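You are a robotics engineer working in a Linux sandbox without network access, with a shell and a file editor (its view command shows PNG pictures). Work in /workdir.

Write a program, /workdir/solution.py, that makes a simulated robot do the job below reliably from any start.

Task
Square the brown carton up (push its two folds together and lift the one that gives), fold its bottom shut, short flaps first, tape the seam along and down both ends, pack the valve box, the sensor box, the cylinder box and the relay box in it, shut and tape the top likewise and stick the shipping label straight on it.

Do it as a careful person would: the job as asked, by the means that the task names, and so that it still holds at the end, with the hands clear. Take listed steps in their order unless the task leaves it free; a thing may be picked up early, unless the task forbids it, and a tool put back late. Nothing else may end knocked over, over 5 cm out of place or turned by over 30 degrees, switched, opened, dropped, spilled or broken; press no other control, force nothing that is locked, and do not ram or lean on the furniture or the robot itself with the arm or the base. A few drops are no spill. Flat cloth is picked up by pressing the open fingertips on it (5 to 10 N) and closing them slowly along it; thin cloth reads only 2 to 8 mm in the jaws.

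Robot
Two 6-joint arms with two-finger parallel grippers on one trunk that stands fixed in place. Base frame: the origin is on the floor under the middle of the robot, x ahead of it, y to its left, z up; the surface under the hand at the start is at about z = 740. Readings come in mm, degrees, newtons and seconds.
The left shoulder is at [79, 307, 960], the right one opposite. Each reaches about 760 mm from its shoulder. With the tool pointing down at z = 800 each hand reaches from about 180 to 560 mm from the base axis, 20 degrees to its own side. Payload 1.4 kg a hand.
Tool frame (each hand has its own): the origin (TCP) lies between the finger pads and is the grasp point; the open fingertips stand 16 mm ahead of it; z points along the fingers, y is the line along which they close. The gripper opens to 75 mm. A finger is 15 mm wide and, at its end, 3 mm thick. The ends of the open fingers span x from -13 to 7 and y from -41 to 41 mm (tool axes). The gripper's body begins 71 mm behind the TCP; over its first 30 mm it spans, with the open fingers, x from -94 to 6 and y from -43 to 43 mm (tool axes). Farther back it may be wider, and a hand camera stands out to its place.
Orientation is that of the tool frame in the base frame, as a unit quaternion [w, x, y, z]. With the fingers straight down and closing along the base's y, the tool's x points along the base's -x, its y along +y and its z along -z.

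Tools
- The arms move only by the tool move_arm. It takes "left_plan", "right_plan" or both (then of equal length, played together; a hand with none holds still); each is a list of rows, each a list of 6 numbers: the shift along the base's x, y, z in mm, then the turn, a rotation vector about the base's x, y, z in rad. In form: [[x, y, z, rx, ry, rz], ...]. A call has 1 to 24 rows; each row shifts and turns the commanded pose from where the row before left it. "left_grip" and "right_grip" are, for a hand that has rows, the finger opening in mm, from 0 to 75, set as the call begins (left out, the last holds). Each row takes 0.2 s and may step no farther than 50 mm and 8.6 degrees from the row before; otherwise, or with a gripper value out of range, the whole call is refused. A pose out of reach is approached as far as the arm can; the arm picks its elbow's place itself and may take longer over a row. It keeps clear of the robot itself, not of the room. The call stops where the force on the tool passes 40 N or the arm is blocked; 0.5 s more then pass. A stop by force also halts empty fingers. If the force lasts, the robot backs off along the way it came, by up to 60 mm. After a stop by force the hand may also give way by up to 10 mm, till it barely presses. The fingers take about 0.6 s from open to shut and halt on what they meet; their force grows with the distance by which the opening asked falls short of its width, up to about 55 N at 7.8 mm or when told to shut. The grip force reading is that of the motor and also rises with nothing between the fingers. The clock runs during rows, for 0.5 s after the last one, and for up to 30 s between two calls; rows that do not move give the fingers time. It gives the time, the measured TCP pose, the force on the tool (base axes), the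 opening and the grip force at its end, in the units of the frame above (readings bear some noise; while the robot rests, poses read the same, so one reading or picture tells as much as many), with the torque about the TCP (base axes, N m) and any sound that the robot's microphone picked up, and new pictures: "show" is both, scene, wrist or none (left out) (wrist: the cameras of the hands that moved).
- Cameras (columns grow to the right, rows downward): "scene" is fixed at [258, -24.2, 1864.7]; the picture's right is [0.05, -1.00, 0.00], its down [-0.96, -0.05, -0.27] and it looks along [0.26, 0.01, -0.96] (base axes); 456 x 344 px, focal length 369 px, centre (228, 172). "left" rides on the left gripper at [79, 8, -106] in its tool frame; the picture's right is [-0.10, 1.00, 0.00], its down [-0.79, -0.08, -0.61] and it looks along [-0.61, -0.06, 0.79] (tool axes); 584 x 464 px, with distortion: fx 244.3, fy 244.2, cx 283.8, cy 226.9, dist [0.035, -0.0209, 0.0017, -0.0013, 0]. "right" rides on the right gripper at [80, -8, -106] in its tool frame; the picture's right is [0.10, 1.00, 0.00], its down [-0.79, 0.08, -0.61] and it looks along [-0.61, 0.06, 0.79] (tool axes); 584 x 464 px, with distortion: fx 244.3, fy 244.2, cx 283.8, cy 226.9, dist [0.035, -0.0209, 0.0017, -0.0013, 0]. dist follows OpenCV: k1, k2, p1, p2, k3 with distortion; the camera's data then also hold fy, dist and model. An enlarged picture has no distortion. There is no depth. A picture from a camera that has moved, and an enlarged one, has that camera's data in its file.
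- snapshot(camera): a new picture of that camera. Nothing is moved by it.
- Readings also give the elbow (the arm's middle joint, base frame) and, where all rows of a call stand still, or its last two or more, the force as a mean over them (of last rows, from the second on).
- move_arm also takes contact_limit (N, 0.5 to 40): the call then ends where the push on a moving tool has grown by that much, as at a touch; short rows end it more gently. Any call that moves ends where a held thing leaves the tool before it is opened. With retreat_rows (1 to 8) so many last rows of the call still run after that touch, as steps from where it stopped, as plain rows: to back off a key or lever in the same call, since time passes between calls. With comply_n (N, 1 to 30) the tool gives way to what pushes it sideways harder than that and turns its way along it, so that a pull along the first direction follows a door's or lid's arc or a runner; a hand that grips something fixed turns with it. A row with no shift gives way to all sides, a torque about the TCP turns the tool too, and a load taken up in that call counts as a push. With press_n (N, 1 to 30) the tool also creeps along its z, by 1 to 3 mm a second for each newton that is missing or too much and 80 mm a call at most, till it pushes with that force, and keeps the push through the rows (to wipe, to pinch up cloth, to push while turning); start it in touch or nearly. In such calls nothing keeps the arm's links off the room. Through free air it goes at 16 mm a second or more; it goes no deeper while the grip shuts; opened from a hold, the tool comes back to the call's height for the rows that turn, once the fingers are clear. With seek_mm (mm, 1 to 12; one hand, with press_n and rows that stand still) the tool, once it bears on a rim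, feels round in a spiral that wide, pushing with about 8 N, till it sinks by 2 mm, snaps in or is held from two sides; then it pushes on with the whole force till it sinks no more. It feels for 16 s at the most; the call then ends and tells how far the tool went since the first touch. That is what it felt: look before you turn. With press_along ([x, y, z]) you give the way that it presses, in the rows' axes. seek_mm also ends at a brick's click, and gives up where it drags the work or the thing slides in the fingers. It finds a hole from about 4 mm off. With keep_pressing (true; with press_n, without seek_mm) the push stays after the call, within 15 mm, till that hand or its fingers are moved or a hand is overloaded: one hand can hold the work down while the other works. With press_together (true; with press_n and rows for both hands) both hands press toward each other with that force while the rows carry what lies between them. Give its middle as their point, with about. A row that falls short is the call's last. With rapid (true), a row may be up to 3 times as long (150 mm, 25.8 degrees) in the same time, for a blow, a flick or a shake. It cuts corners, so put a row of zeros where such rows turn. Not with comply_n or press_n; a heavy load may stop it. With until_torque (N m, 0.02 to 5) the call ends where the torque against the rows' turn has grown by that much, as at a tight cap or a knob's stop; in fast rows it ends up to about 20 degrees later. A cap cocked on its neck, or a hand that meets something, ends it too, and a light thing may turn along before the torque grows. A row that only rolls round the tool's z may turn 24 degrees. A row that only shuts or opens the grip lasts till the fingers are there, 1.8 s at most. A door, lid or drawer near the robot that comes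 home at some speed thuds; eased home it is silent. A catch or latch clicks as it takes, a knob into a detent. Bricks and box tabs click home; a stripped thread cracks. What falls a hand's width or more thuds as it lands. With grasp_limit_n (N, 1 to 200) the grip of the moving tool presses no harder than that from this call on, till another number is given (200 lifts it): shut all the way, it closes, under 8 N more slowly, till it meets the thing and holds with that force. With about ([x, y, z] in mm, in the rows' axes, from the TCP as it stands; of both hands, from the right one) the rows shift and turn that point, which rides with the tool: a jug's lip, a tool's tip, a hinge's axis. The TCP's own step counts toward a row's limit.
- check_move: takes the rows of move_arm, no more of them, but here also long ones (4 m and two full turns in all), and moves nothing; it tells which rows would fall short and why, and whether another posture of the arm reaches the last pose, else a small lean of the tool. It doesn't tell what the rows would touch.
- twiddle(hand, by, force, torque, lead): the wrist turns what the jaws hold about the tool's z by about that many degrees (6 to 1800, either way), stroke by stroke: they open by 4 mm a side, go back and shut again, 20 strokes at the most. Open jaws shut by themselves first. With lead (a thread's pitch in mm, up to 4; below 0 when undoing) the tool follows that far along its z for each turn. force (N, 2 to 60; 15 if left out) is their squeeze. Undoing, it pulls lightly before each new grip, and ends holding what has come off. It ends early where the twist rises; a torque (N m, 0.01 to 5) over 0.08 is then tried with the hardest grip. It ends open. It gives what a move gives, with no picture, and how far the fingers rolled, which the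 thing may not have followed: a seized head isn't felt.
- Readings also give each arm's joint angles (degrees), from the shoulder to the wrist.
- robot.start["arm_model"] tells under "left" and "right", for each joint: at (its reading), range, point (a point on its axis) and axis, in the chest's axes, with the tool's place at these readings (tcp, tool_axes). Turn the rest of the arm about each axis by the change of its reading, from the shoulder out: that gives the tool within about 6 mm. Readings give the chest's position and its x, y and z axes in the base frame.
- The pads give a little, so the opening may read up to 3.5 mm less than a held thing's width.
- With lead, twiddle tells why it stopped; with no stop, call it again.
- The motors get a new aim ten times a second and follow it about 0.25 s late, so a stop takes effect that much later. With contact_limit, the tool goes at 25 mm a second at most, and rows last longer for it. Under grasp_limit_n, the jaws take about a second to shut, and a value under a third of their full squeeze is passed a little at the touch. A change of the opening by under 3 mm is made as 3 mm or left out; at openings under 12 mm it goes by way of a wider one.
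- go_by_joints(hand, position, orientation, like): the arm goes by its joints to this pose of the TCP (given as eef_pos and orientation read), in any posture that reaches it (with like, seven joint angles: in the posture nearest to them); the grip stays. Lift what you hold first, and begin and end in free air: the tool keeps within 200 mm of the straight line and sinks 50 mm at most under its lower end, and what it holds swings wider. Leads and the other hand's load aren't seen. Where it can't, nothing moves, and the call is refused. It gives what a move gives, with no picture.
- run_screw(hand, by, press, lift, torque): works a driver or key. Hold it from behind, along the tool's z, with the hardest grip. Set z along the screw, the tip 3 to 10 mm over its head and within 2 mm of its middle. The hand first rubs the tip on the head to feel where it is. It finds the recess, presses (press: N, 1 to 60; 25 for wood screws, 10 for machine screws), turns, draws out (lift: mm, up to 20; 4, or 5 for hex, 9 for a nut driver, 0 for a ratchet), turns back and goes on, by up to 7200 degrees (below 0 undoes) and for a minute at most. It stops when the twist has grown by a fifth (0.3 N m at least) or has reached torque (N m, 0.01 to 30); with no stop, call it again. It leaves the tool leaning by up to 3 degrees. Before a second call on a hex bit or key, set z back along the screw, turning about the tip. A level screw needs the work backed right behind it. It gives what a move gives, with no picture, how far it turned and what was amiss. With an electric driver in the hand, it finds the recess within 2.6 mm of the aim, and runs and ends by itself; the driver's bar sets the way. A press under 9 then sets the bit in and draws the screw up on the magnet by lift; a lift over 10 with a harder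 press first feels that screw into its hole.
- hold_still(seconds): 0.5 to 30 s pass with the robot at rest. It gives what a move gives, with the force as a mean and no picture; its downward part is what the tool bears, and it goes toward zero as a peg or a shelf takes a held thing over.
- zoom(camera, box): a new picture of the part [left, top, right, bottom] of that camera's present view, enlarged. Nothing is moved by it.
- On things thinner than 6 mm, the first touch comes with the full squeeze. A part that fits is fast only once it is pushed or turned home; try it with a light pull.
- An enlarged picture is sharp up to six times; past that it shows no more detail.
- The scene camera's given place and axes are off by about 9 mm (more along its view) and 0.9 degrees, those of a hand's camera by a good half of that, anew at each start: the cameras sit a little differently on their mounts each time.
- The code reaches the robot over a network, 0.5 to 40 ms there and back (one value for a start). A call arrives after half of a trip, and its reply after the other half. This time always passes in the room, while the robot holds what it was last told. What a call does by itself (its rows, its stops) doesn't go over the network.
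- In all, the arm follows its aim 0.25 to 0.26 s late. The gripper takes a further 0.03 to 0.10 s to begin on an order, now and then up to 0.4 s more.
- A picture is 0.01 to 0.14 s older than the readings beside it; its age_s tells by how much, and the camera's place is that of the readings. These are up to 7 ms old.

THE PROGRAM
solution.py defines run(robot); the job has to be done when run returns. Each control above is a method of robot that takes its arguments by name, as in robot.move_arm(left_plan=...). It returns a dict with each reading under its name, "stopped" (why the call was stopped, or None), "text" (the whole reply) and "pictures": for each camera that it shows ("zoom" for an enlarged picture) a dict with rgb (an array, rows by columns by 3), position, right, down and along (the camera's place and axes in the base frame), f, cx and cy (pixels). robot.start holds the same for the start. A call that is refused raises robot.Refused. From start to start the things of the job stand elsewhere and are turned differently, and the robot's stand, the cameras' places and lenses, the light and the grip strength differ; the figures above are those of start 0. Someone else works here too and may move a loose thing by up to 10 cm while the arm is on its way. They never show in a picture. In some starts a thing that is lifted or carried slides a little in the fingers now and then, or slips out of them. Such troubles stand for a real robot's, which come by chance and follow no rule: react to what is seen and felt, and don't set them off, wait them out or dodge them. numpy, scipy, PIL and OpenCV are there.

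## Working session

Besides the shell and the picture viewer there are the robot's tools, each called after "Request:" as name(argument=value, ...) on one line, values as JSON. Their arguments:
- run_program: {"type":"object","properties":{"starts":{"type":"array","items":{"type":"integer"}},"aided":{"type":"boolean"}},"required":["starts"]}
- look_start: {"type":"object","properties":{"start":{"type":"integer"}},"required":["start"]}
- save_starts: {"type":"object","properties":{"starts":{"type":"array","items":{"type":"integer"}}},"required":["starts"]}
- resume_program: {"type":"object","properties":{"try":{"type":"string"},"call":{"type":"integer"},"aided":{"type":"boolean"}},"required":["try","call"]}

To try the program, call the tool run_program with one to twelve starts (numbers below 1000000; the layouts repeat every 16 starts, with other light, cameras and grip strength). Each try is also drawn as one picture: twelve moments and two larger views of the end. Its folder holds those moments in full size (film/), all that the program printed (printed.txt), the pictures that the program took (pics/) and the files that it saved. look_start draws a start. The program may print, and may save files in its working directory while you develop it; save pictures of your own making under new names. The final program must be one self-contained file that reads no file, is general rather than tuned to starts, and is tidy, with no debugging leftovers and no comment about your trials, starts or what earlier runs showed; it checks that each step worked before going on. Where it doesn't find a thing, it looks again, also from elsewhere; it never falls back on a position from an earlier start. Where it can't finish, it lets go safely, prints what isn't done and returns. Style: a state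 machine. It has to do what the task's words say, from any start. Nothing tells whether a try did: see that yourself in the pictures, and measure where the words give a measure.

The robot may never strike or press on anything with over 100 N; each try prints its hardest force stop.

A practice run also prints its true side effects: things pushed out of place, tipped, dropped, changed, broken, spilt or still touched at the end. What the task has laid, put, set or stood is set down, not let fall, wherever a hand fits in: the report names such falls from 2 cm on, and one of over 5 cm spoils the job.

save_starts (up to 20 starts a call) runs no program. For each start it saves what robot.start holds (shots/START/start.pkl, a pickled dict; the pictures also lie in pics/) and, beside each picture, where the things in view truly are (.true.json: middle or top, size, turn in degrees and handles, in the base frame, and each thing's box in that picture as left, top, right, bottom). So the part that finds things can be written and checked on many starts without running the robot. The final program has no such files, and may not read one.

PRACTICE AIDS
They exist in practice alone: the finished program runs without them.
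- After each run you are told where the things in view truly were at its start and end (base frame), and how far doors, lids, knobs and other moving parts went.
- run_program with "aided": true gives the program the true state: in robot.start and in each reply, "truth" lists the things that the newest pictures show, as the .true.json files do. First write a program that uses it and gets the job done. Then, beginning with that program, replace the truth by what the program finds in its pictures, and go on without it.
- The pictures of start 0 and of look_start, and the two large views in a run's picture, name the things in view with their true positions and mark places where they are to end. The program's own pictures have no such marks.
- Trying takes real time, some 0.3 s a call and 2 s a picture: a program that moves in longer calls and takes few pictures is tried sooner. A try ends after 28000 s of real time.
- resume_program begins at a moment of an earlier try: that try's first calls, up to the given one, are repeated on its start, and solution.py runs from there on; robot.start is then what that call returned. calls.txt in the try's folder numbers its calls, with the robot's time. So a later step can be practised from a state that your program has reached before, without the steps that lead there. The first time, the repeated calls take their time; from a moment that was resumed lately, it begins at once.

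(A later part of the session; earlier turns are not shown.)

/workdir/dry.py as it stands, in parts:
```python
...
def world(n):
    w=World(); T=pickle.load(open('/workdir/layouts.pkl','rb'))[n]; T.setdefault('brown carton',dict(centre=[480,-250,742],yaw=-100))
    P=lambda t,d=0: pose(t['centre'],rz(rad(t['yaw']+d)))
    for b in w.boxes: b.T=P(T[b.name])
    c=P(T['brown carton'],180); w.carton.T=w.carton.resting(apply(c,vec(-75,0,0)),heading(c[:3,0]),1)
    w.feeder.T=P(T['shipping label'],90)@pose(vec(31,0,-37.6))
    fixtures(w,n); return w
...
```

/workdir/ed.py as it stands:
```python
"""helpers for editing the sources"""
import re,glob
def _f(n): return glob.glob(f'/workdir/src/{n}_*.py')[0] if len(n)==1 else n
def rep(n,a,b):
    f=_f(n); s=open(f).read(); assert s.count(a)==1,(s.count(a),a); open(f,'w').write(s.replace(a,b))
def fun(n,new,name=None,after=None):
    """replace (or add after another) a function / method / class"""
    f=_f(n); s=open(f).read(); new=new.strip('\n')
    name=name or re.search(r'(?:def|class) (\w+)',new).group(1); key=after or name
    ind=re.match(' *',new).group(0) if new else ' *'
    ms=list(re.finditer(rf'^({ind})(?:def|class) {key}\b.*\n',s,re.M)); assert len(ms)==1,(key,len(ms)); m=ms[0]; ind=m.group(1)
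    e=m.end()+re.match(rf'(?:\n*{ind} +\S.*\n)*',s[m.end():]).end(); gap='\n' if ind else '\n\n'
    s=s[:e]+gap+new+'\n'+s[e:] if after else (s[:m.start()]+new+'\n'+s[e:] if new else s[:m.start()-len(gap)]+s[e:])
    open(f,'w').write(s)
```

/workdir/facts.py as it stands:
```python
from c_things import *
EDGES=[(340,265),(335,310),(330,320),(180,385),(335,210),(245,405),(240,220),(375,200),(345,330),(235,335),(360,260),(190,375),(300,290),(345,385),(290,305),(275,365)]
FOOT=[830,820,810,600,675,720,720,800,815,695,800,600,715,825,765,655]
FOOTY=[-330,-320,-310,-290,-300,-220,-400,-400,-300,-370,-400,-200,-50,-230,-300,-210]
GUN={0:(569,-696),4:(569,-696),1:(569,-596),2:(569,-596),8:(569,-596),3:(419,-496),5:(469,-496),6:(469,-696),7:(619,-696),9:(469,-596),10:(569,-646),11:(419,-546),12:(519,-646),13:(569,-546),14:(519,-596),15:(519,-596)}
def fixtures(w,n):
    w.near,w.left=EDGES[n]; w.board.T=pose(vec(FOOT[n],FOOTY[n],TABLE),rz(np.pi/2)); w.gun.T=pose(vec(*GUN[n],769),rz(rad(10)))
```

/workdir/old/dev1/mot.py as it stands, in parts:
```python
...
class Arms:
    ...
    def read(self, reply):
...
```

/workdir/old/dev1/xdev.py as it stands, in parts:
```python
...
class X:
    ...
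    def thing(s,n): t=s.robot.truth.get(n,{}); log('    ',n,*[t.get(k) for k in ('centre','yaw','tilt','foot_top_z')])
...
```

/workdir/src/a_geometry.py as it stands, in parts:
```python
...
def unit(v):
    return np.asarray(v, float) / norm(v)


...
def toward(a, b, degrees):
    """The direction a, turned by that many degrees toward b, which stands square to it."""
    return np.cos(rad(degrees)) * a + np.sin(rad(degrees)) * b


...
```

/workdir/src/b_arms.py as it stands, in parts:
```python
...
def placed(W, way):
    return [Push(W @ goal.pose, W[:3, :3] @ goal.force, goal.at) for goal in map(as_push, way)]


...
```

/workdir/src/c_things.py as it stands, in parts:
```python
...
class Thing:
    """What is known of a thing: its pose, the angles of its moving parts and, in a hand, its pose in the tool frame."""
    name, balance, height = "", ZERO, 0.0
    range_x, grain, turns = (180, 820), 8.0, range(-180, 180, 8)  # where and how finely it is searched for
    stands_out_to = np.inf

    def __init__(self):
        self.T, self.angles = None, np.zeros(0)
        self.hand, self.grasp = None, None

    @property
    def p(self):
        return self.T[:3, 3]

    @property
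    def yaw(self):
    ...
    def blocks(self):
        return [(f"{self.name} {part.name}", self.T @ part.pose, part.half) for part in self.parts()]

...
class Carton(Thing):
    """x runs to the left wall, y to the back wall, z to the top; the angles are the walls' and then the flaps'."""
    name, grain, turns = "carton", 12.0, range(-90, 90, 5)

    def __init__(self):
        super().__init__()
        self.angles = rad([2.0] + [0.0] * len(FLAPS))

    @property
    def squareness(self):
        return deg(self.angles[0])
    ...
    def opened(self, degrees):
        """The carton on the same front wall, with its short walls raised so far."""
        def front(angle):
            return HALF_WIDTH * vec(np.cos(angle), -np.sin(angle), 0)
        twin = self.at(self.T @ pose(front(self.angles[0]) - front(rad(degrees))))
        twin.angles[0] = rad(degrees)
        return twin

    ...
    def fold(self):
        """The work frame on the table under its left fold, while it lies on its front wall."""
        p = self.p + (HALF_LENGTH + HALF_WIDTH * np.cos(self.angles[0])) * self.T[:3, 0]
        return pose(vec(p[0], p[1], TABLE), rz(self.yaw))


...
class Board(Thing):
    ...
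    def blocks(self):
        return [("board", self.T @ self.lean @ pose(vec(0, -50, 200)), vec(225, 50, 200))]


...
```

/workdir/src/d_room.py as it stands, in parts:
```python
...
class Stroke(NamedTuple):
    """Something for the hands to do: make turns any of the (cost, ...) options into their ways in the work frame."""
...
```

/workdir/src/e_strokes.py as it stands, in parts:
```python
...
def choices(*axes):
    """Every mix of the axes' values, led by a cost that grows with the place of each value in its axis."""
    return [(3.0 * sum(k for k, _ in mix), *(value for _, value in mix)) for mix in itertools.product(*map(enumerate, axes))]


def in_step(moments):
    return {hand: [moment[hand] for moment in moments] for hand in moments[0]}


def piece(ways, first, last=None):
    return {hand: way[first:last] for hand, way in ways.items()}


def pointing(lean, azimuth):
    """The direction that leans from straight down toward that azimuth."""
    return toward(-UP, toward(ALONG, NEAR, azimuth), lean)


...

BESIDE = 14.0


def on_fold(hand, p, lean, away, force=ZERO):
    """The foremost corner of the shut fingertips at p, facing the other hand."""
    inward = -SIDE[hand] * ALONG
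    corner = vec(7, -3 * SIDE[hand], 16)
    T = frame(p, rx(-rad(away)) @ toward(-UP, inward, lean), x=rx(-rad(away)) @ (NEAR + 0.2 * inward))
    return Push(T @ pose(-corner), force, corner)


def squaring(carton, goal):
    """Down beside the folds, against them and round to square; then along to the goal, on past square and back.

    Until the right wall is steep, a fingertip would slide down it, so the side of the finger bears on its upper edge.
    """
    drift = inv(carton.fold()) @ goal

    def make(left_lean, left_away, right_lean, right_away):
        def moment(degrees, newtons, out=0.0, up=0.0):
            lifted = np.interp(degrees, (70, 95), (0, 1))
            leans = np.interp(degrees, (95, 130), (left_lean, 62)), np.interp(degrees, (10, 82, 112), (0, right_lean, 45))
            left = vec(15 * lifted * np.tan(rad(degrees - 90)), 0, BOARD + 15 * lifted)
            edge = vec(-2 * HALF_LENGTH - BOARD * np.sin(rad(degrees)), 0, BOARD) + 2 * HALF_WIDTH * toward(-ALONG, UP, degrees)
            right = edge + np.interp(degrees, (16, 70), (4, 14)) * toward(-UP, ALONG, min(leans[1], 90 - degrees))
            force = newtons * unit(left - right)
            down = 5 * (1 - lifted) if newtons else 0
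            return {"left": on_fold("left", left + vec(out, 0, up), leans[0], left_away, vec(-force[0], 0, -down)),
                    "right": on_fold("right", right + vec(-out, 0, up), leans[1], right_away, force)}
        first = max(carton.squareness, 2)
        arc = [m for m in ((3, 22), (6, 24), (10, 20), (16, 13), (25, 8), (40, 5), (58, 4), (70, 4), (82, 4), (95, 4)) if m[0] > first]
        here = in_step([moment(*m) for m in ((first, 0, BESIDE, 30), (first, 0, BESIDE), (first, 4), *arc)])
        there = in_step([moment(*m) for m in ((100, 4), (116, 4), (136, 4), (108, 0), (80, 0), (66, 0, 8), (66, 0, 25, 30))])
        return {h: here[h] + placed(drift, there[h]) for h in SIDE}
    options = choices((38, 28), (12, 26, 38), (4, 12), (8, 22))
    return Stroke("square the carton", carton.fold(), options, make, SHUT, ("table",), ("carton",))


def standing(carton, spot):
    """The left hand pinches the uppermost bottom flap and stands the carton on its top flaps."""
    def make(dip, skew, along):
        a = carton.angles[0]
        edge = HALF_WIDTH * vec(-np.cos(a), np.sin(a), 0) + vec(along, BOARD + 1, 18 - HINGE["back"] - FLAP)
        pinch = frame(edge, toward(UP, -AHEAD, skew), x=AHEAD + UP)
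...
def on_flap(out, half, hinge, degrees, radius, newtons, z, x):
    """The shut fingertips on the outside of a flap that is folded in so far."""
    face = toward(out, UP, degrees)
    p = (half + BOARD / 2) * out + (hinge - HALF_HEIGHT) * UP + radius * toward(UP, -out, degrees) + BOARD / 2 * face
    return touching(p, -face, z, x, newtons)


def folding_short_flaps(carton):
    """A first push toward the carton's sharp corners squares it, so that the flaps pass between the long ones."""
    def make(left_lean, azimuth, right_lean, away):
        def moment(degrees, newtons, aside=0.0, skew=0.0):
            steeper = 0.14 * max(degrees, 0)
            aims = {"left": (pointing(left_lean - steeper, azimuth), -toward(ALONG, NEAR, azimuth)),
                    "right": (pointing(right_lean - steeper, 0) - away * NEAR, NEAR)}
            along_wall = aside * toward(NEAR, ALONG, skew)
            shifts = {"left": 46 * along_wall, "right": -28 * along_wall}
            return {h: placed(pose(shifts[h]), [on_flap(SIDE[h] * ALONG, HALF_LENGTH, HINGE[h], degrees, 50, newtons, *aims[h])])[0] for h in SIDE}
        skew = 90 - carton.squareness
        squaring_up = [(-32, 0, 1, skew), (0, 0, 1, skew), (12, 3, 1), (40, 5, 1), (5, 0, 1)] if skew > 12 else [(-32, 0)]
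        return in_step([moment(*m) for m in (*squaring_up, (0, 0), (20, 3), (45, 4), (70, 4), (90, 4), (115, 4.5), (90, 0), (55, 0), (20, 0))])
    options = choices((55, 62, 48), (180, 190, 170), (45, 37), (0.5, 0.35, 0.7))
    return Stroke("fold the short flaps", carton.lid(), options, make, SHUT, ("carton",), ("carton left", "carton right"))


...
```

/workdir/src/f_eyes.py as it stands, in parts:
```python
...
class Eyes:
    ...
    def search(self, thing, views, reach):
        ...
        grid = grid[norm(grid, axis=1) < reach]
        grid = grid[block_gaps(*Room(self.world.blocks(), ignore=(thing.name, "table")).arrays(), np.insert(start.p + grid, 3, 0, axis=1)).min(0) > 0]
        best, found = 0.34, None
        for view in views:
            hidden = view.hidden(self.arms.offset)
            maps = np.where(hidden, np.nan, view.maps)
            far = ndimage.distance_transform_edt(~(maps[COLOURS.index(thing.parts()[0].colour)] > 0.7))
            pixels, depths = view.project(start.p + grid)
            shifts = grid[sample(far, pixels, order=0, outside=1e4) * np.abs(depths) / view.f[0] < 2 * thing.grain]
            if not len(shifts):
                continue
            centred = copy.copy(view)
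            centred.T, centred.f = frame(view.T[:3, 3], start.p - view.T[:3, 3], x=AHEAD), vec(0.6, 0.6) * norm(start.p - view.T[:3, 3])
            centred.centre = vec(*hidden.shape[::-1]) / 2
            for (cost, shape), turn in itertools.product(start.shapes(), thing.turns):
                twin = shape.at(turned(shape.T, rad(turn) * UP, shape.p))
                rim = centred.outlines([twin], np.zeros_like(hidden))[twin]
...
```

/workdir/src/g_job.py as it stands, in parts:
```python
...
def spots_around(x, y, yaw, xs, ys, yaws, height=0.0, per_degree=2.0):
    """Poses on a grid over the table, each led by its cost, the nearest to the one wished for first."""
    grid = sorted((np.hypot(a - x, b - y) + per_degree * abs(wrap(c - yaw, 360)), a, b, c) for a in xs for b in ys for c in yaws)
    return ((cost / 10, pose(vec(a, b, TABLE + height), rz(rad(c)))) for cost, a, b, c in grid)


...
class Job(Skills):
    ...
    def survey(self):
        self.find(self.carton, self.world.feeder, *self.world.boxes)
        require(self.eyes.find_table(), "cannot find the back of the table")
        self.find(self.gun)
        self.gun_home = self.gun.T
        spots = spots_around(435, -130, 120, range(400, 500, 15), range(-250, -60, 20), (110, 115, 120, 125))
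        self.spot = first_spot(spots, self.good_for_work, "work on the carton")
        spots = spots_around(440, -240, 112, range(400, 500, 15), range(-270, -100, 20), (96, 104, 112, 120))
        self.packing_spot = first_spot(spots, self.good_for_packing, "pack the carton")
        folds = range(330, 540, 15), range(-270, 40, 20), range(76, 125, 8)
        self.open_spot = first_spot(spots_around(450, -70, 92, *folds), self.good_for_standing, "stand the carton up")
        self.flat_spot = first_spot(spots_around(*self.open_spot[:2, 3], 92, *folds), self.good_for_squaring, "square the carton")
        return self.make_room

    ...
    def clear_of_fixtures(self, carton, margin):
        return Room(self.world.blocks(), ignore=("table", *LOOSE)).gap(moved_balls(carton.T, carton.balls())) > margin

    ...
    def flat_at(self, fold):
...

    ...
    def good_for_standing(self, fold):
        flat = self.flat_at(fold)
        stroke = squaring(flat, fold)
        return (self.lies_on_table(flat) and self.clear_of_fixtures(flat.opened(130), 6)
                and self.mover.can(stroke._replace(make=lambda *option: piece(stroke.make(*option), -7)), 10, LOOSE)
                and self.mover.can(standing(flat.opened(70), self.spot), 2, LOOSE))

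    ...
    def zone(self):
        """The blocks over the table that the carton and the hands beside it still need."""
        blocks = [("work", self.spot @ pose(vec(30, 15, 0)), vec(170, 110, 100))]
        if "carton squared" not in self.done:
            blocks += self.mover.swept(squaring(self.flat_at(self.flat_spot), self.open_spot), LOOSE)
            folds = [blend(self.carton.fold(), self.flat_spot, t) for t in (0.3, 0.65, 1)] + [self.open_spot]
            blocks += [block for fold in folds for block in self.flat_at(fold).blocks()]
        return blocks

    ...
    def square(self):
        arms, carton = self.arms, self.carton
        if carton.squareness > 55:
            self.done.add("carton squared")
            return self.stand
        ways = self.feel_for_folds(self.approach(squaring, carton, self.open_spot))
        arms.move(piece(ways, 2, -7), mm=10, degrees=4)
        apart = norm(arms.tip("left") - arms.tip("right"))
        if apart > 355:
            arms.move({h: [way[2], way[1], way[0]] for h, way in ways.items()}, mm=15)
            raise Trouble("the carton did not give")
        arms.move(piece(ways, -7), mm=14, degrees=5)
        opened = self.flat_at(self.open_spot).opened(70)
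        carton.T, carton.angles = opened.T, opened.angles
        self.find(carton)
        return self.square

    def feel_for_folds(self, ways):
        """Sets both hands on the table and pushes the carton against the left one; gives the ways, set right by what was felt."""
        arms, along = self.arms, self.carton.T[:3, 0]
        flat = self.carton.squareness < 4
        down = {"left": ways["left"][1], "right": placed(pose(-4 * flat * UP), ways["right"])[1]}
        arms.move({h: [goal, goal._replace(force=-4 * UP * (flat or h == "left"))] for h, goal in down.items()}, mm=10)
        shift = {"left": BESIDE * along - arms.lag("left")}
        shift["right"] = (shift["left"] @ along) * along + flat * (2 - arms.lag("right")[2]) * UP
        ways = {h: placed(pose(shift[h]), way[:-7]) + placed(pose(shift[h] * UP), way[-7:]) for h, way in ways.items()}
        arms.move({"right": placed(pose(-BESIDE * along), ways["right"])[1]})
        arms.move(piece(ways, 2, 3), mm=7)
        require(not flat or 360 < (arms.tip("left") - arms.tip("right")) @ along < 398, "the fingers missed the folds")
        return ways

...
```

Request:
run_program(starts=[1,9,5], aided=true)

```text
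start 1: the program ran to its end; ended at 132 s after 77 calls; force stops 0; side effects: none; picture: runs/056_start1/film.png
truly, at the start (base frame, mm): brown carton middle [520.0, -205.0, 742.0], turned -90.0 degrees; valve box middle [457.0, 202.0, 758.0], turned -145.0 degrees; brown carton inside top [475.0, -205.0, 818.0], turned -90.0 degrees; sensor box middle [409.0, 15.0, 754.0], turned -85.0 degrees; cylinder box middle [610.0, 170.0, 756.0], turned 90.0 degrees; relay box middle [574.0, -47.0, 757.0], turned 66.0 degrees; shipping label middle [665.0, 10.0, 815.0], turned -90.0 degrees; brown carton front bottom flap middle [431.0, -205.0, 742.0], turned to 0.0 degrees (shut 90.0, open 0.0); brown carton back bottom flap middle [431.0, -355.0, 751.0], turned to 0.0 degrees (shut 90.0, open 0.0); brown carton left bottom flap middle [435.0, -170.0, 748.0], turned to 0.0 degrees (shut 90.0, open 0.0); brown carton back wall middle [520.0, -355.0, 751.0], turned to 178.0 degrees (shut 90.0, open 0.0); brown carton left wall middle [520.0, -170.0, 748.0], turned to 2.0 degrees (shut 90.0, open 0.0); brown carton front top flap middle [609.0, -205.0, 742.0], turned to 0.0 degrees (shut 90.0, open 0.0); brown carton left top flap middle [605.0, -170.0, 748.0], turned to 0.0 degrees (shut 90.0, open 0.0); brown carton back top flap middle [609.0, -355.0, 751.0], turned to 0.0 degrees (shut 90.0, open 0.0)
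truly, at the end (base frame, mm): brown carton middle [395.0, -142.0, 866.0], turned -37.0 degrees; valve box middle [457.0, 202.0, 758.0], turned -145.0 degrees; brown carton inside top [441.0, -81.0, 911.0], turned -37.0 degrees; sensor box middle [517.0, 137.0, 754.0], turned 31.0 degrees; cylinder box middle [610.0, 170.0, 756.0], turned 90.0 degrees; relay box middle [401.0, 262.0, 757.0], turned 60.0 degrees; shipping label middle [665.0, 10.0, 815.0], turned -90.0 degrees
truly, parts that move: brown carton front bottom flap turns from 90 (shut) to 0 (open) degrees: 0 at the start, -1.4 to 3.5 on the way, 1.3 at the end; brown carton back bottom flap turns from 90 (shut) to 0 (open) degrees: 0 at the start, -10.2 to 1.1 on the way, 0.4 at the end; brown carton left bottom flap turns from 90 (shut) to 0 (open) degrees: 0 at the start, -1.1 to 4.3 on the way, -1 at the end; brown carton back wall turns from 90 (shut) to 0 (open) degrees: 178 at the start, 84.4 to 178 on the way, 125.2 at the end; brown carton left wall turns from 90 (shut) to 0 (open) degrees: 2 at the start, 2 to 95.6 on the way, 54.8 at the end; brown carton front top flap turns from 90 (shut) to 0 (open) degrees: 0 at the start, -4.7 to 0.5 on the way, -0.7 at the end; brown carton left top flap turns from 90 (shut) to 0 (open) degrees: 0 at the start, 0 to 1.2 on the way, 1 at the end; brown carton back top flap turns from 90 (shut) to 0 (open) degrees: 0 at the start, -0.2 to 0 on the way, -0.1 at the end
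crease: the carton is not where it was
crease: the carton is not where it was

start 9: the program ran to its end; ended at 145 s after 89 calls; force stops 0; side effects: none; picture: runs/056_start9/film.png
truly, at the start (base frame, mm): brown carton middle [477.0, -153.0, 742.0], turned -82.0 degrees; valve box middle [434.0, 100.0, 758.0], turned -24.0 degrees; brown carton inside top [433.0, -159.0, 818.0], turned -82.0 degrees; sensor box middle [338.0, -15.0, 754.0], turned 172.0 degrees; cylinder box middle [312.0, 83.0, 756.0], turned 41.0 degrees; relay box middle [551.0, 118.0, 757.0], turned -96.0 degrees; shipping label middle [624.0, 10.0, 815.0], turned -102.0 degrees; brown carton front bottom flap middle [389.0, -165.0, 742.0], turned to 0.0 degrees (shut 90.0, open 0.0); brown carton left bottom flap middle [388.0, -130.0, 748.0], turned to 0.0 degrees (shut 90.0, open 0.0); brown carton back bottom flap middle [410.0, -314.0, 751.0], turned to 0.0 degrees (shut 90.0, open 0.0); brown carton left wall middle [472.0, -118.0, 748.0], turned to 2.0 degrees (shut 90.0, open 0.0); brown carton back wall middle [498.0, -302.0, 751.0], turned to 178.0 degrees (shut 90.0, open 0.0); brown carton front top flap middle [565.0, -141.0, 742.0], turned to 0.0 degrees (shut 90.0, open 0.0); brown carton left top flap middle [556.0, -107.0, 748.0], turned to 0.0 degrees (shut 90.0, open 0.0); brown carton back top flap middle [586.0, -289.0, 751.0], turned to 0.0 degrees (shut 90.0, open 0.0); label feeder middle [655.0, 3.0, 777.0], turned -102.0 degrees
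truly, at the end (base frame, mm): brown carton middle [426.0, -163.0, 866.0], turned -35.0 degrees; valve box middle [431.0, 136.0, 758.0], turned 0.0 degrees; brown carton inside top [470.0, -100.0, 911.0], turned -35.0 degrees; sensor box middle [282.0, 199.0, 754.0], turned 59.0 degrees; cylinder box middle [281.0, 111.0, 756.0], turned 29.0 degrees; relay box middle [551.0, 118.0, 757.0], turned -96.0 degrees; shipping label middle [624.0, 10.0, 815.0], turned -102.0 degrees; red tape gun middle [469.0, -596.0, 769.0], turned 10.0 degrees
truly, parts that move: brown carton front bottom flap turns from 90 (shut) to 0 (open) degrees: 0 at the start, -1.5 to 5.5 on the way, 1.3 at the end; brown carton left bottom flap turns from 90 (shut) to 0 (open) degrees: 0 at the start, -1.5 to 3.8 on the way, -1.1 at the end; brown carton back bottom flap turns from 90 (shut) to 0 (open) degrees: 0 at the start, -9.4 to 1.6 on the way, -0.3 at the end; brown carton left wall turns from 90 (shut) to 0 (open) degrees: 2 at the start, 2 to 98.8 on the way, 60 at the end; brown carton back wall turns from 90 (shut) to 0 (open) degrees: 178 at the start, 81.2 to 178 on the way, 120 at the end; brown carton front top flap turns from 90 (shut) to 0 (open) degrees: 0 at the start, -1.2 to 0.1 on the way, -0.3 at the end; brown carton left top flap turns from 90 (shut) to 0 (open) degrees: 0 at the start, 0 to 1.3 on the way, 1.1 at the end; brown carton back top flap turns from 90 (shut) to 0 (open) degrees: 0 at the start, -1 to 0 on the way, -0.8 at the end
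crease: the carton is not where it was
crease: the carton is not where it was

start 5: the program ran to its end; ended at 139 s after 75 calls; force stops 0; side effects: none; picture: runs/056_start5/film.png
truly, at the start (base frame, mm): brown carton middle [420.0, -105.0, 742.0], turned -90.0 degrees; valve box middle [462.0, 112.0, 758.0], turned 30.0 degrees; brown carton inside top [375.0, -105.0, 818.0], turned -90.0 degrees; sensor box middle [295.0, 196.0, 754.0], turned 174.0 degrees; cylinder box middle [303.0, 260.0, 756.0], turned 0.0 degrees; relay box middle [389.0, 335.0, 757.0], turned -121.0 degrees; shipping label middle [565.0, 110.0, 815.0], turned -90.0 degrees; brown carton left bottom flap middle [335.0, -70.0, 748.0], turned to 0.0 degrees (shut 90.0, open 0.0); brown carton front bottom flap middle [331.0, -105.0, 742.0], turned to 0.0 degrees (shut 90.0, open 0.0); brown carton left wall middle [420.0, -70.0, 748.0], turned to 2.0 degrees (shut 90.0, open 0.0); brown carton back bottom flap middle [331.0, -255.0, 751.0], turned to 0.0 degrees (shut 90.0, open 0.0); brown carton left top flap middle [505.0, -70.0, 748.0], turned to 0.0 degrees (shut 90.0, open 0.0); brown carton front top flap middle [509.0, -105.0, 742.0], turned to 0.0 degrees (shut 90.0, open 0.0); brown carton back wall middle [420.0, -255.0, 751.0], turned to 178.0 degrees (shut 90.0, open 0.0); label feeder middle [596.0, 110.0, 777.0], turned -90.0 degrees; brown carton back top flap middle [509.0, -255.0, 751.0], turned to 0.0 degrees (shut 90.0, open 0.0)
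truly, at the end (base frame, mm): brown carton middle [443.0, -112.0, 866.0], turned -31.0 degrees; valve box middle [396.0, 174.0, 758.0], turned 88.0 degrees; brown carton inside top [483.0, -46.0, 911.0], turned -31.0 degrees; sensor box middle [295.0, 196.0, 754.0], turned 174.0 degrees; cylinder box middle [303.0, 260.0, 756.0], turned 0.0 degrees; relay box middle [389.0, 335.0, 757.0], turned -121.0 degrees; shipping label middle [565.0, 110.0, 815.0], turned -90.0 degrees; red tape gun middle [469.0, -496.0, 769.0], turned 10.0 degrees; brown carton left bottom flap middle [416.0, -18.0, 951.0], turned to 7.4 degrees (shut 90.0, open 0.0)
truly, parts that move: brown carton left bottom flap turns from 90 (shut) to 0 (open) degrees: 0 at the start, 0 to 10.8 on the way, 7.4 at the end; brown carton front bottom flap turns from 90 (shut) to 0 (open) degrees: 0 at the start, -3 to 0.2 on the way, -1.3 at the end; brown carton left wall turns from 90 (shut) to 0 (open) degrees: 2 at the start, 2 to 96.5 on the way, 61.3 at the end; brown carton back bottom flap turns from 90 (shut) to 0 (open) degrees: 0 at the start, -9.7 to 0 on the way, -1.1 at the end; brown carton left top flap turns from 90 (shut) to 0 (open) degrees: 0 at the start, 0 to 0 on the way, -0 at the end; brown carton front top flap turns from 90 (shut) to 0 (open) degrees: 0 at the start, -0.9 to 0.4 on the way, -0.9 at the end; brown carton back wall turns from 90 (shut) to 0 (open) degrees: 178 at the start, 83.5 to 178 on the way, 118.7 at the end; brown carton back top flap turns from 90 (shut) to 0 (open) degrees: 0 at the start, 0 to 0 on the way, 0 at the end
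square: the carton did not give
crease: the carton is not where it was
```

```bash
cd /workdir; ./lg 056_start1 32 | cut -c1-200; ./lg 056_start5 | grep -A14 'square t' | cut -c1-200 | head -32
```

```text
 [32] look cpu0.1 carton (459,-256,746) y92 roll90 sq2 err [-2.2 -1.4 0.4] [0.1 -0.5 -0.6] 350/350;
== [32] make_room t52 wall50 pics9
== [32] slide t52 wall50 pics9
== [32] square t52 wall50 pics9
 [33] approach t56 L lag[-2 3 -3] F[0 1 1] g0.0 R lag[-4 1 0] F[0 0 0] g10.9 
 [36] look lr cpu0.4 carton (459,-255,746) y92 roll90 sq2 err [-1.9 -0.8 0.2] [0 0 -0.5] 386/394;
 [37] settle t57 L lag[-1 0 -1] F[0 0 -1] g0.0 R lag[-3 -2 -2] F[0 0 -1] g0.0 
 [38] feel_for_folds t59 L lag[4 -3 1] F[1 -1 -5] g0.0 R lag[5 -4 1] F[0 0 -3] g0.0 
 [39] feel_for_folds t59 R lag[10 -4 4] F[1 0 2] g0.0 
 [40] feel_for_folds t61 L lag[2 2 -1] F[1 -4 -6] g0.0 R lag[8 -1 4] F[0 4 2] g0.0 | (462,-240,746) y92 roll90 sq2 
 [42] square t69 L lag[9 -2 11] F[1 -3 0] g0.0 R lag[6 -7 0] F[1 2 0] g0.0 | (457,-152,821) y94 roll90 sq96 
 [44] square t76 L lag[4 -4 6] F[1 -1 -1] g0.0 R lag[4 -1 1] F[0 0 1] g0.0 | (460,-206,812) y92 roll90 sq66 
 [45] park t78 L lag[1 2 0] F[0 1 -3] g0.0 R lag[0 -2 0] F[0 0 -1] g0.0 
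 search carton 0.66 (456,-214,808) y92 roll90 sq60 
 [46] look cpu1.3 carton (457,-207,812) y91 roll90 sq65 err [-3.4 -0.5 -0.6] [0.2 0.2 -0.6] 286/287;
== [46] square t78 wall84 pics13
== [46] stand t78 wall84 pics13
 [47] approach t84 L lag[-2 0 1] F[-1 2 1] g44.0 | (460,-207,812) y92 roll90 sq66 
 [49] look l cpu0.3 carton (457,-208,812) y92 roll90 sq66 err [-2.9 -1.1 -0.1] [-0.1 0.2 -0.2] 320/327;
 [50] settle t85 L lag[0 0 1] F[0 0 0] g44.0 | (460,-206,812) y92 roll90 sq66 
 [51] stand t87 L lag[1 1 -2] F[2 -3 -1] g44.0 
 [52] grip t88 L lag[2 3 -6] F[1 0 -1] g2.8 | (457,-203,810) y90 roll92 sq58 bb-10
 [54] stand t94 L lag[-4 3 -8] F[0 0 0] g2.5 | (435,-132,867) y121 roll-180 sq66 
 [55] grip t95 L lag[-3 3 -9] F[0 0 0] g33.6 | (436,-132,866) y120 roll180 sq66 
 [56] stand t96 L lag[1 3 4] F[-1 2 2] g33.6 
 [57] park t99 L lag[-1 1 1] F[0 1 -2] g33.6 | (435,-133,866) y120 roll-180 sq66 
 search carton 0.34 None
 [58] look cpu0.4 carton (432,-135,867) y120 roll180 sq66 err [-2.9 -1.8 0.9] [0.2 -0.3 -0.2] 427/427;
== [58] stand t99 wall103 pics16
== [58] fold_short_flaps t99 wall103 pics16
 [59] approach t103 L lag[-1 0 0] F[0 -1 -1] g0.0 R lag[1 0 0] F[0 0 0] g0.0 | (436,-132,866) y120 roll180 sq66 
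 [62] look lr cpu0.4 carton (435,-134,867) y120 roll180 sq66 rt2 err [-0.8 -1.8 1] [-0.4 -0.3 -0.2] 571/606;
 [64] fold_short_flaps t112 L lag[12 -15 16] F[0 0 -3] g0.0 R lag[-1 16 17] F[0 0 -1] g0.0 | (493,-138,866) y161 roll-180 sq50 lb4 rt2
 [65] fold_short_flaps t113 L lag[1 2 1] F[0 1 1] g0.0 R lag[0 1 -1] F[0 0 0] g0.0 | (503,-148,866) y163 roll180 sq58 rt2
== [65] crease t113 wall117 pics19
 [66] approach t116 L lag[0 1 0] F[0 1 -2] g0.0 R lag[-37 7 -24] F[-4 3 -10] g66.4 | (476,-92,871) y150 roll-178 sq42 fb4 rt2 ft-5
 refuted carton 53/370
 search carton 0.34 None
 refuted feeder 42/162 sensor box 14/45
 search feeder 0.34 None
 search sensor box 0.34 None
 [68] look r cpu1.2 carton (434,-134,867) y120 roll180 sq88 lb68 rb68 rt2 MISSING err [-42.2 -42.8 -4.3] [3.7 0.7 -30.1] 0/0;
!! crease: the carton is not where it was
 [69] back_off t119 R lag[-1 3 1] F[-1 0 1] g66.1 | (470,-109,866) y145 roll-180 sq52 rt2
 [70] park t122 L lag[0 0 0] F[0 0 -1] g0.0 R lag[-1 0 1] F[0 0 -1] g66.1 | ?
 search carton 0.34 None
 refuted carton 142/397
 search carton 0.34 None
 [71] look cpu1.3 carton (434,-135,867) y120 roll180 sq88 lb68 rb68 rt2 MISSING err ? 0/0; tape gun (566,-599,769) y9 err ? 187/187; valve box (458,205,758) y39 err [0.6 3.3 -0.1] [0.1 0.1 4.1] 51/52;
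== [71] crease t122 wall128 pics22
 [72] approach t127 R lag[-38 13 -32] F[-4 4 -12] g66.4 | (464,-91,876) y146 roll-176 sq50 fb4 rt2
 refuted carton 44/384
 search carton 0.34 None
 refuted feeder 41/162 sensor box 16/53
 search feeder 0.34 None
 search sensor box 0.34 None
 [74] look r cpu1.3 carton (432,-134,867) y120 roll180 sq88 lb68 rb68 rt2 MISSING err [-32.1 -43.1 -9.3] [7.5 2 -25.8] 0/0;
!! crease: the carton is not where it was
 [75] back_off t129 R lag[0 3 -2] F[0 0 -1] g66.1 | (468,-117,866) y143 roll180 sq55 rt2
 [76] park t132 R lag[2 1 0] F[1 0 2] g66.1 | ?
 search carton 0.34 None
 refuted carton 179/406
 search carton 0.34 None
 [77] look cpu1.1 carton (434,-134,867) y120 roll180 sq88 lb68 rb68 rt2 MISSING err ? 0/0; tape gun (566,-600,769) y9 err ? 187/187; valve box (458,205,758) y40 err [0.6 3.5 -0.1] [0.1 0.1 4.5] 51/52;
== [77] crease t132 wall138 pics25
== [77] end t132 wall138 pics25
== [20] square t42 wall46 pics7
 [21] approach t45 L lag[2 1 2] F[0 1 1] g0.0 R lag[-1 -1 1] F[-1 0 2] g0.0 | (413,-225,746) y85 roll90 sq2 
 [24] look lr cpu0.4 carton (415,-230,746) y84 roll90 sq2 err [2 -4.4 0.1] [-0.1 -0.1 -0.6] 354/355;
 [25] settle t46 L lag[-2 2 -2] F[0 0 0] g0.0 R lag[1 1 2] F[0 0 0] g0.0 | (414,-225,746) y85 roll90 sq2 
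 [26] feel_for_folds t48 L lag[1 -3 3] F[0 -1 -4] g0.0 R lag[5 0 0] F[1 0 -6] g0.0 
 [27] feel_for_folds t49 R lag[7 -2 3] F[1 0 0] g0.0 
 [28] feel_for_folds t50 L lag[2 3 -1] F[0 -4 -5] g0.0 R lag[3 0 0] F[1 4 -3] g0.0 | (417,-211,747) y84 roll90 sq2 
 [30] square t58 L lag[1 -21 12] F[0 -8 -1] g0.0 R lag[-54 86 -21] F[-1 19 -7] g0.0 | (454,-165,825) y96 roll92 sq2 
 [31] square t62 L lag[-3 -1 0] F[0 -1 0] g0.0 R lag[1 0 -1] F[1 0 -4] g0.0 | (417,-194,746) y84 roll90 sq2 
!! square: the carton did not give
 [32] back_off t64 L lag[-2 -1 0] F[0 -1 0] g0.0 
 [33] back_off t65 R lag[1 1 -1] F[1 0 -3] g0.0 
 [34] park t68 L lag[1 1 -1] F[0 0 0] g0.0 R lag[0 -1 3] F[0 0 1] g0.0 
 [35] look cpu0.2 carton (418,-199,746) y83 roll90 sq2 err [1.3 -5.7 0.3] [0 -0.3 -0.5] 356/356; tape gun (469,-502,769) y10 err [0.3 -6.4 0] [0 0 0] 144/148; valve box (401,170,758) y86 err [5 -4.2 0
== [35] square t68 wall72 pics11
 [36] approach t71 L lag[-2 2 0] F[0 0 1] g0.0 R lag[3 0 -2] F[0 0 -1] g0.0 
 [39] look lr cpu0.4 carton (419,-198,746) y83 roll90 sq2 err [2 -4.4 -0.1] [-0.1 0.1 -0.6] 336/343;
 [40] settle t72 L lag[0 0 4] F[0 0 0] g0.0 R lag[0 0 -1] F[0 0 0] g0.0 
 [41] feel_for_folds t74 L lag[6 -6 4] F[0 -1 -5] g0.0 R lag[0 -1 0] F[0 0 -4] g0.0 
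 [42] feel_for_folds t74 R lag[6 -2 3] F[1 0 1] g0.0 
 [43] feel_for_folds t76 L lag[2 3 -2] F[-1 -2 -4] g0.0 R lag[1 -2 1] F[1 4 0] g0.0 | (419,-176,746) y84 roll90 sq2 
 [45] square t84 L lag[13 -1 9] F[0 -3 0] g0.0 R lag[-2 -6 -1] F[0 1 0] g0.0 | (424,-91,822) y88 roll91 sq96 
 [47] square t92 L lag[3 -2 3] F[-1 1 1] g0.0 R lag[-3 -1 -1] F[0 0 0] g0.0 | (439,-196,815) y91 roll90 sq72 
 [48] park t94 L lag[2 1 2] F[0 0 0] g0.0 R lag[-1 -1 -3] F[-1 0 -2] g0.0 
 search carton 0.63 (444,-196,816) y92 roll90 sq75 
 [49] look cpu1.3 carton (441,-200,814) y91 roll90 sq71 err [2.1 -4.4 -0.7] [-0.3 0 -0.7] 255/256;
== [49] square t94 wall100 pics15
== [49] stand t94 wall100 pics15
 [50] approach t100 L lag[-1 -1 -2] F[0 -1 0] g44.5 
 refuted feeder 2/19
 search feeder 0.34 None
 [52] look l cpu0.5 carton (441,-201,815) y91 roll90 sq71 err [2.2 -4.6 0.1] [-0.1 0.2 0] 292/293;
```

```bash
cd /workdir && cat > e1.py <<'EOF'
from ed import *
fun('e','''
def squaring(carton, goal):
    """Down beside the folds, against them and round to square; then along to the goal and far past square, since it springs back by half.

    Until the right wall is steep, a fingertip would slide down it, so the side of the finger bears on its upper edge.
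    """
    drift = inv(carton.fold()) @ goal

    def make(left_lean, left_away, right_lean, right_away):
        def moment(degrees, newtons, out=0.0, up=0.0):
            lifted = np.interp(degrees, (70, 95), (0, 1))
            leans = np.interp(degrees, (95, 130), (left_lean, 62)), np.interp(degrees, (10, 82, 112, 135, 160), (0, right_lean, 45, 45, 20))
            left = vec(15 * lifted * np.tan(rad(degrees - 90)), 0, BOARD + 15 * lifted)
            edge = vec(-2 * HALF_LENGTH - BOARD * np.sin(rad(degrees)), 0, BOARD) + 2 * HALF_WIDTH * toward(-ALONG, UP, degrees)
            right = edge + np.interp(degrees, (16, 70), (4, 14)) * toward(-UP, ALONG, min(leans[1], 90 - degrees))
            force = newtons * unit(left - right)
            down = 5 * (1 - lifted) if newtons else 0
            return {"left": on_fold("left", left + vec(out, 0, up), leans[0], left_away, vec(-force[0], 0, -down)),
                    "right": on_fold("right", right + vec(-out, 0, up), leans[1], right_away, force)}

        def alone(degrees, newtons, *off):
            return {"left": on_fold("left", vec(130, 0, 125), 55, left_away),
                    "right": moment(degrees, 0, *off)["right"]._replace(force=newtons * toward(-UP, ALONG, 90 - degrees / 2))}
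        first = max(carton.squareness, 2)
        arc = [m for m in ((3, 23), (6, 28), (10, 26), (16, 18), (25, 11), (40, 6), (58, 4), (70, 4), (82, 4), (95, 4)) if m[0] > first]
        here = in_step([moment(*m) for m in ((first, 0, BESIDE, 30), (first, 0, BESIDE), (first, 4), *arc)])
        there = [moment(100, 4), moment(116, 4), moment(134, 4), {**alone(136, 4), "left": moment(134, 0, 100, 50)["left"]}]
        there = in_step(there + [alone(*m) for m in ((136, 4), (150, 4), (OVERBENT, 4), (135, 0), (108, 0), (80, 0), (80, 0, 25, 30))])
        return {h: here[h] + placed(drift, there[h]) for h in SIDE}
    options = choices((38, 28), (12, 26, 38), (4, 12), (8, 22))
    return Stroke("square the carton", carton.fold(), options, make, SHUT, ("table",), ("carton",))
''')
rep('e','BESIDE = 14.0\n','BESIDE, OVERBENT = 14.0, 166.0\nAT_GOAL = -11  # the moments of squaring from this one on lie at its goal\n')
fun('e','''
def folding_short_flaps(carton):
    def make(left_lean, azimuth, right_lean, away):
        def moment(degrees, newtons):
            steeper = 0.14 * max(degrees, 0)
            aims = {"left": (pointing(left_lean - steeper, azimuth), -toward(ALONG, NEAR, azimuth)),
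                    "right": (pointing(right_lean - steeper, 0) - away * NEAR, NEAR)}
            return {h: on_flap(SIDE[h] * ALONG, HALF_LENGTH, HINGE[h], degrees, 50, newtons, *aims[h]) for h in SIDE}
        return in_step([moment(*m) for m in ((-32, 0), (0, 0), (20, 3), (45, 4), (70, 4), (90, 4), (115, 4.5), (90, 0), (55, 0), (20, 0))])
    options = choices((55, 62, 48), (180, 190, 170), (45, 37), (0.5, 0.35, 0.7))
    return Stroke("fold the short flaps", carton.lid(), options, make, SHUT, ("carton",), ("carton left", "carton right"))
''')
s=open('src/g_job.py').read()
s=s.replace('*option), -7))','*option), AT_GOAL))').replace('piece(ways, 2, -7)','piece(ways, 2, AT_GOAL)').replace('piece(ways, -7)','piece(ways, AT_GOAL)').replace('way[:-7]','way[:AT_GOAL]').replace('way[-7:]','way[AT_GOAL:]')
open('src/g_job.py','w').write(s)
rep('g','self.clear_of_fixtures(flat.opened(130), 6)','all(self.clear_of_fixtures(flat.opened(degrees), 4) for degrees in (130, 150, OVERBENT))')
rep('g','standing(flat.opened(70), self.spot)','standing(flat.opened(84), self.spot)')
rep('g','self.flat_at(self.open_spot).opened(70)','self.flat_at(self.open_spot).opened(84)')
rep('g','''            blocks += [block for fold in folds for block in self.flat_at(fold).blocks()]
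''','''            blocks += [block for fold in folds for block in self.flat_at(fold).blocks()] + self.flat_at(self.open_spot).opened(OVERBENT + 5).blocks()
''')
rep('c','''    stands_out_to = np.inf

    def __init__(self):
        self.T, self.angles = None''','''    stands_out_to, hollow = np.inf, 0.0

    def __init__(self):
        self.T, self.angles = None''')
rep('c','''name, grain, turns = "carton", 12.0, range(-90, 90, 5)''','''name, grain, turns, hollow = "carton", 12.0, range(-90, 90, 5), 55.0''')
rep('f','< 2 * thing.grain]','< 2 * thing.grain + thing.hollow]')
EOF
python3 e1.py; export OMP_NUM_THREADS=1; time python3 dry.py
```

```text
0 (430,-130,120) (450,-70,92) (450,-70,92) (445,-250,112) room 4 pack 4 gun 1/1 sim 577 calls 272 pics 112 cpu 11 stick_label
1 (430,-130,120) (450,-70,92) (450,-70,92) (445,-250,112) room 3 pack 4 gun 0/0 sim 529 calls 245 pics 105 cpu 11 stick_label
2 (430,-130,120) (450,-70,92) (450,-70,92) (445,-250,112) room 2 pack 4 gun 0/0 sim 511 calls 235 pics 103 cpu 10 stick_label
3 (430,-130,120) (405,-10,92) (450,-90,84) (430,-210,120) room 1 pack 2 gun 0/0 sim 486 calls 209 pics 97 cpu 16 stick_label
4 (415,-170,120) (375,-170,92) (375,-170,108) (445,-250,112) room 3 pack 3 gun 1/1 sim 557 calls 254 pics 108 cpu 13 stick_label
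6 (415,-170,120) (375,-70,92) (375,-70,92) (445,-250,112) room 4 pack 3 gun 0/0 sim 544 calls 246 pics 105 cpu 10 stick_label
7 (460,-130,120) (450,-70,92) (450,-70,92) (460,-250,112) room -1 pack -5 gun -2/-1 sim 2 calls 1 pics 2 cpu 1 !!make_room: no clear way to take the cylinder box
5 (430,-130,120) (435,-50,84) (450,-90,84) (430,-170,112) room 1 pack 3 gun 0/0 sim 497 calls 218 pics 99 cpu 20 stick_label
8 (430,-130,120) (450,-70,92) (450,-70,92) (445,-250,112) room 4 pack 3 gun 0/0 sim 529 calls 245 pics 105 cpu 11 stick_label
9 (430,-130,120) (435,-70,92) (435,-70,92) (445,-250,112) room 4 pack 3 gun 0/0 sim 537 calls 245 pics 105 cpu 10 stick_label
10 (445,-130,120) (450,-70,92) (450,-70,92) (445,-250,112) room 4 pack 4 gun 1/1 sim 565 calls 272 pics 112 cpu 12 stick_label
11 (430,-130,120) (330,-110,92) (375,-130,92) (460,-230,112) room 2 pack 3 gun 0/0 sim 519 calls 227 pics 101 cpu 13 stick_label
12 (415,-190,120) (375,-210,92) (375,-210,92) (415,-250,112) room 3 pack 4 gun 0/0 sim 550 calls 244 pics 105 cpu 14 stick_label
13 (430,-130,120) (450,-70,92) (450,-70,92) (445,-230,112) room 3 pack 4 gun 0/0 sim 524 calls 246 pics 105 cpu 13 stick_label
14 (430,-130,120) (420,-70,92) (420,-70,92) (445,-250,112) room 2 pack 3 gun 0/0 sim 506 calls 227 pics 101 cpu 9 stick_label
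15 (430,-130,120) (420,-70,92) (420,-70,92) (445,-250,112) room 3 pack 4 gun 0/0 sim 541 calls 244 pics 105 cpu 10 stick_label
real	1m32.888s
user	3m2.659s
sys	0m0.102s
```

```bash
cd /workdir && cat > e1.py <<'EOF'
from ed import *
rep('g','spots_around(450, -70, 92, *folds)','spots_around(450, min(self.world.left - 330, -70), 92, *folds)')
EOF
python3 e1.py; export OMP_NUM_THREADS=1; python3 why.py 7 | tail -12 | cut -c1-220; python3 dry.py 4 6 0 10
```

```text
6 (415,-170,120) (375,-110,92) (375,-110,92) (445,-250,112) room 4 pack 3 gun 0/0 sim 540 calls 244 pics 105 cpu 10 stick_label
4 (415,-170,120) (375,-170,92) (375,-170,108) (445,-250,112) room 3 pack 3 gun 1/1 sim 557 calls 254 pics 108 cpu 13 stick_label
0 (430,-130,120) (450,-70,92) (450,-70,92) (445,-250,112) room 4 pack 4 gun 1/1 sim 577 calls 272 pics 112 cpu 11 stick_label
10 (445,-130,120) (450,-70,92) (450,-70,92) (445,-250,112) room 4 pack 4 gun 1/1 sim 565 calls 272 pics 112 cpu 12 stick_labelTraceback (most recent call last):
  File "/workdir/why.py", line 31, in <module>
    j=go(int(sys.argv[1]),True)
  File "/workdir/dry.py", line 50, in go
    if verbose: print(name,f'cpu {time.process_time()-t:.1f} sim {A.t-s:.1f}',[o for o in getattr(j,'chosen',[]) if np.ndim(o)==0])
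                                                                                          ~~~~~~~^^^^^^^^^^^^^^^
TypeError: 'NoneType' object is not iterable
```

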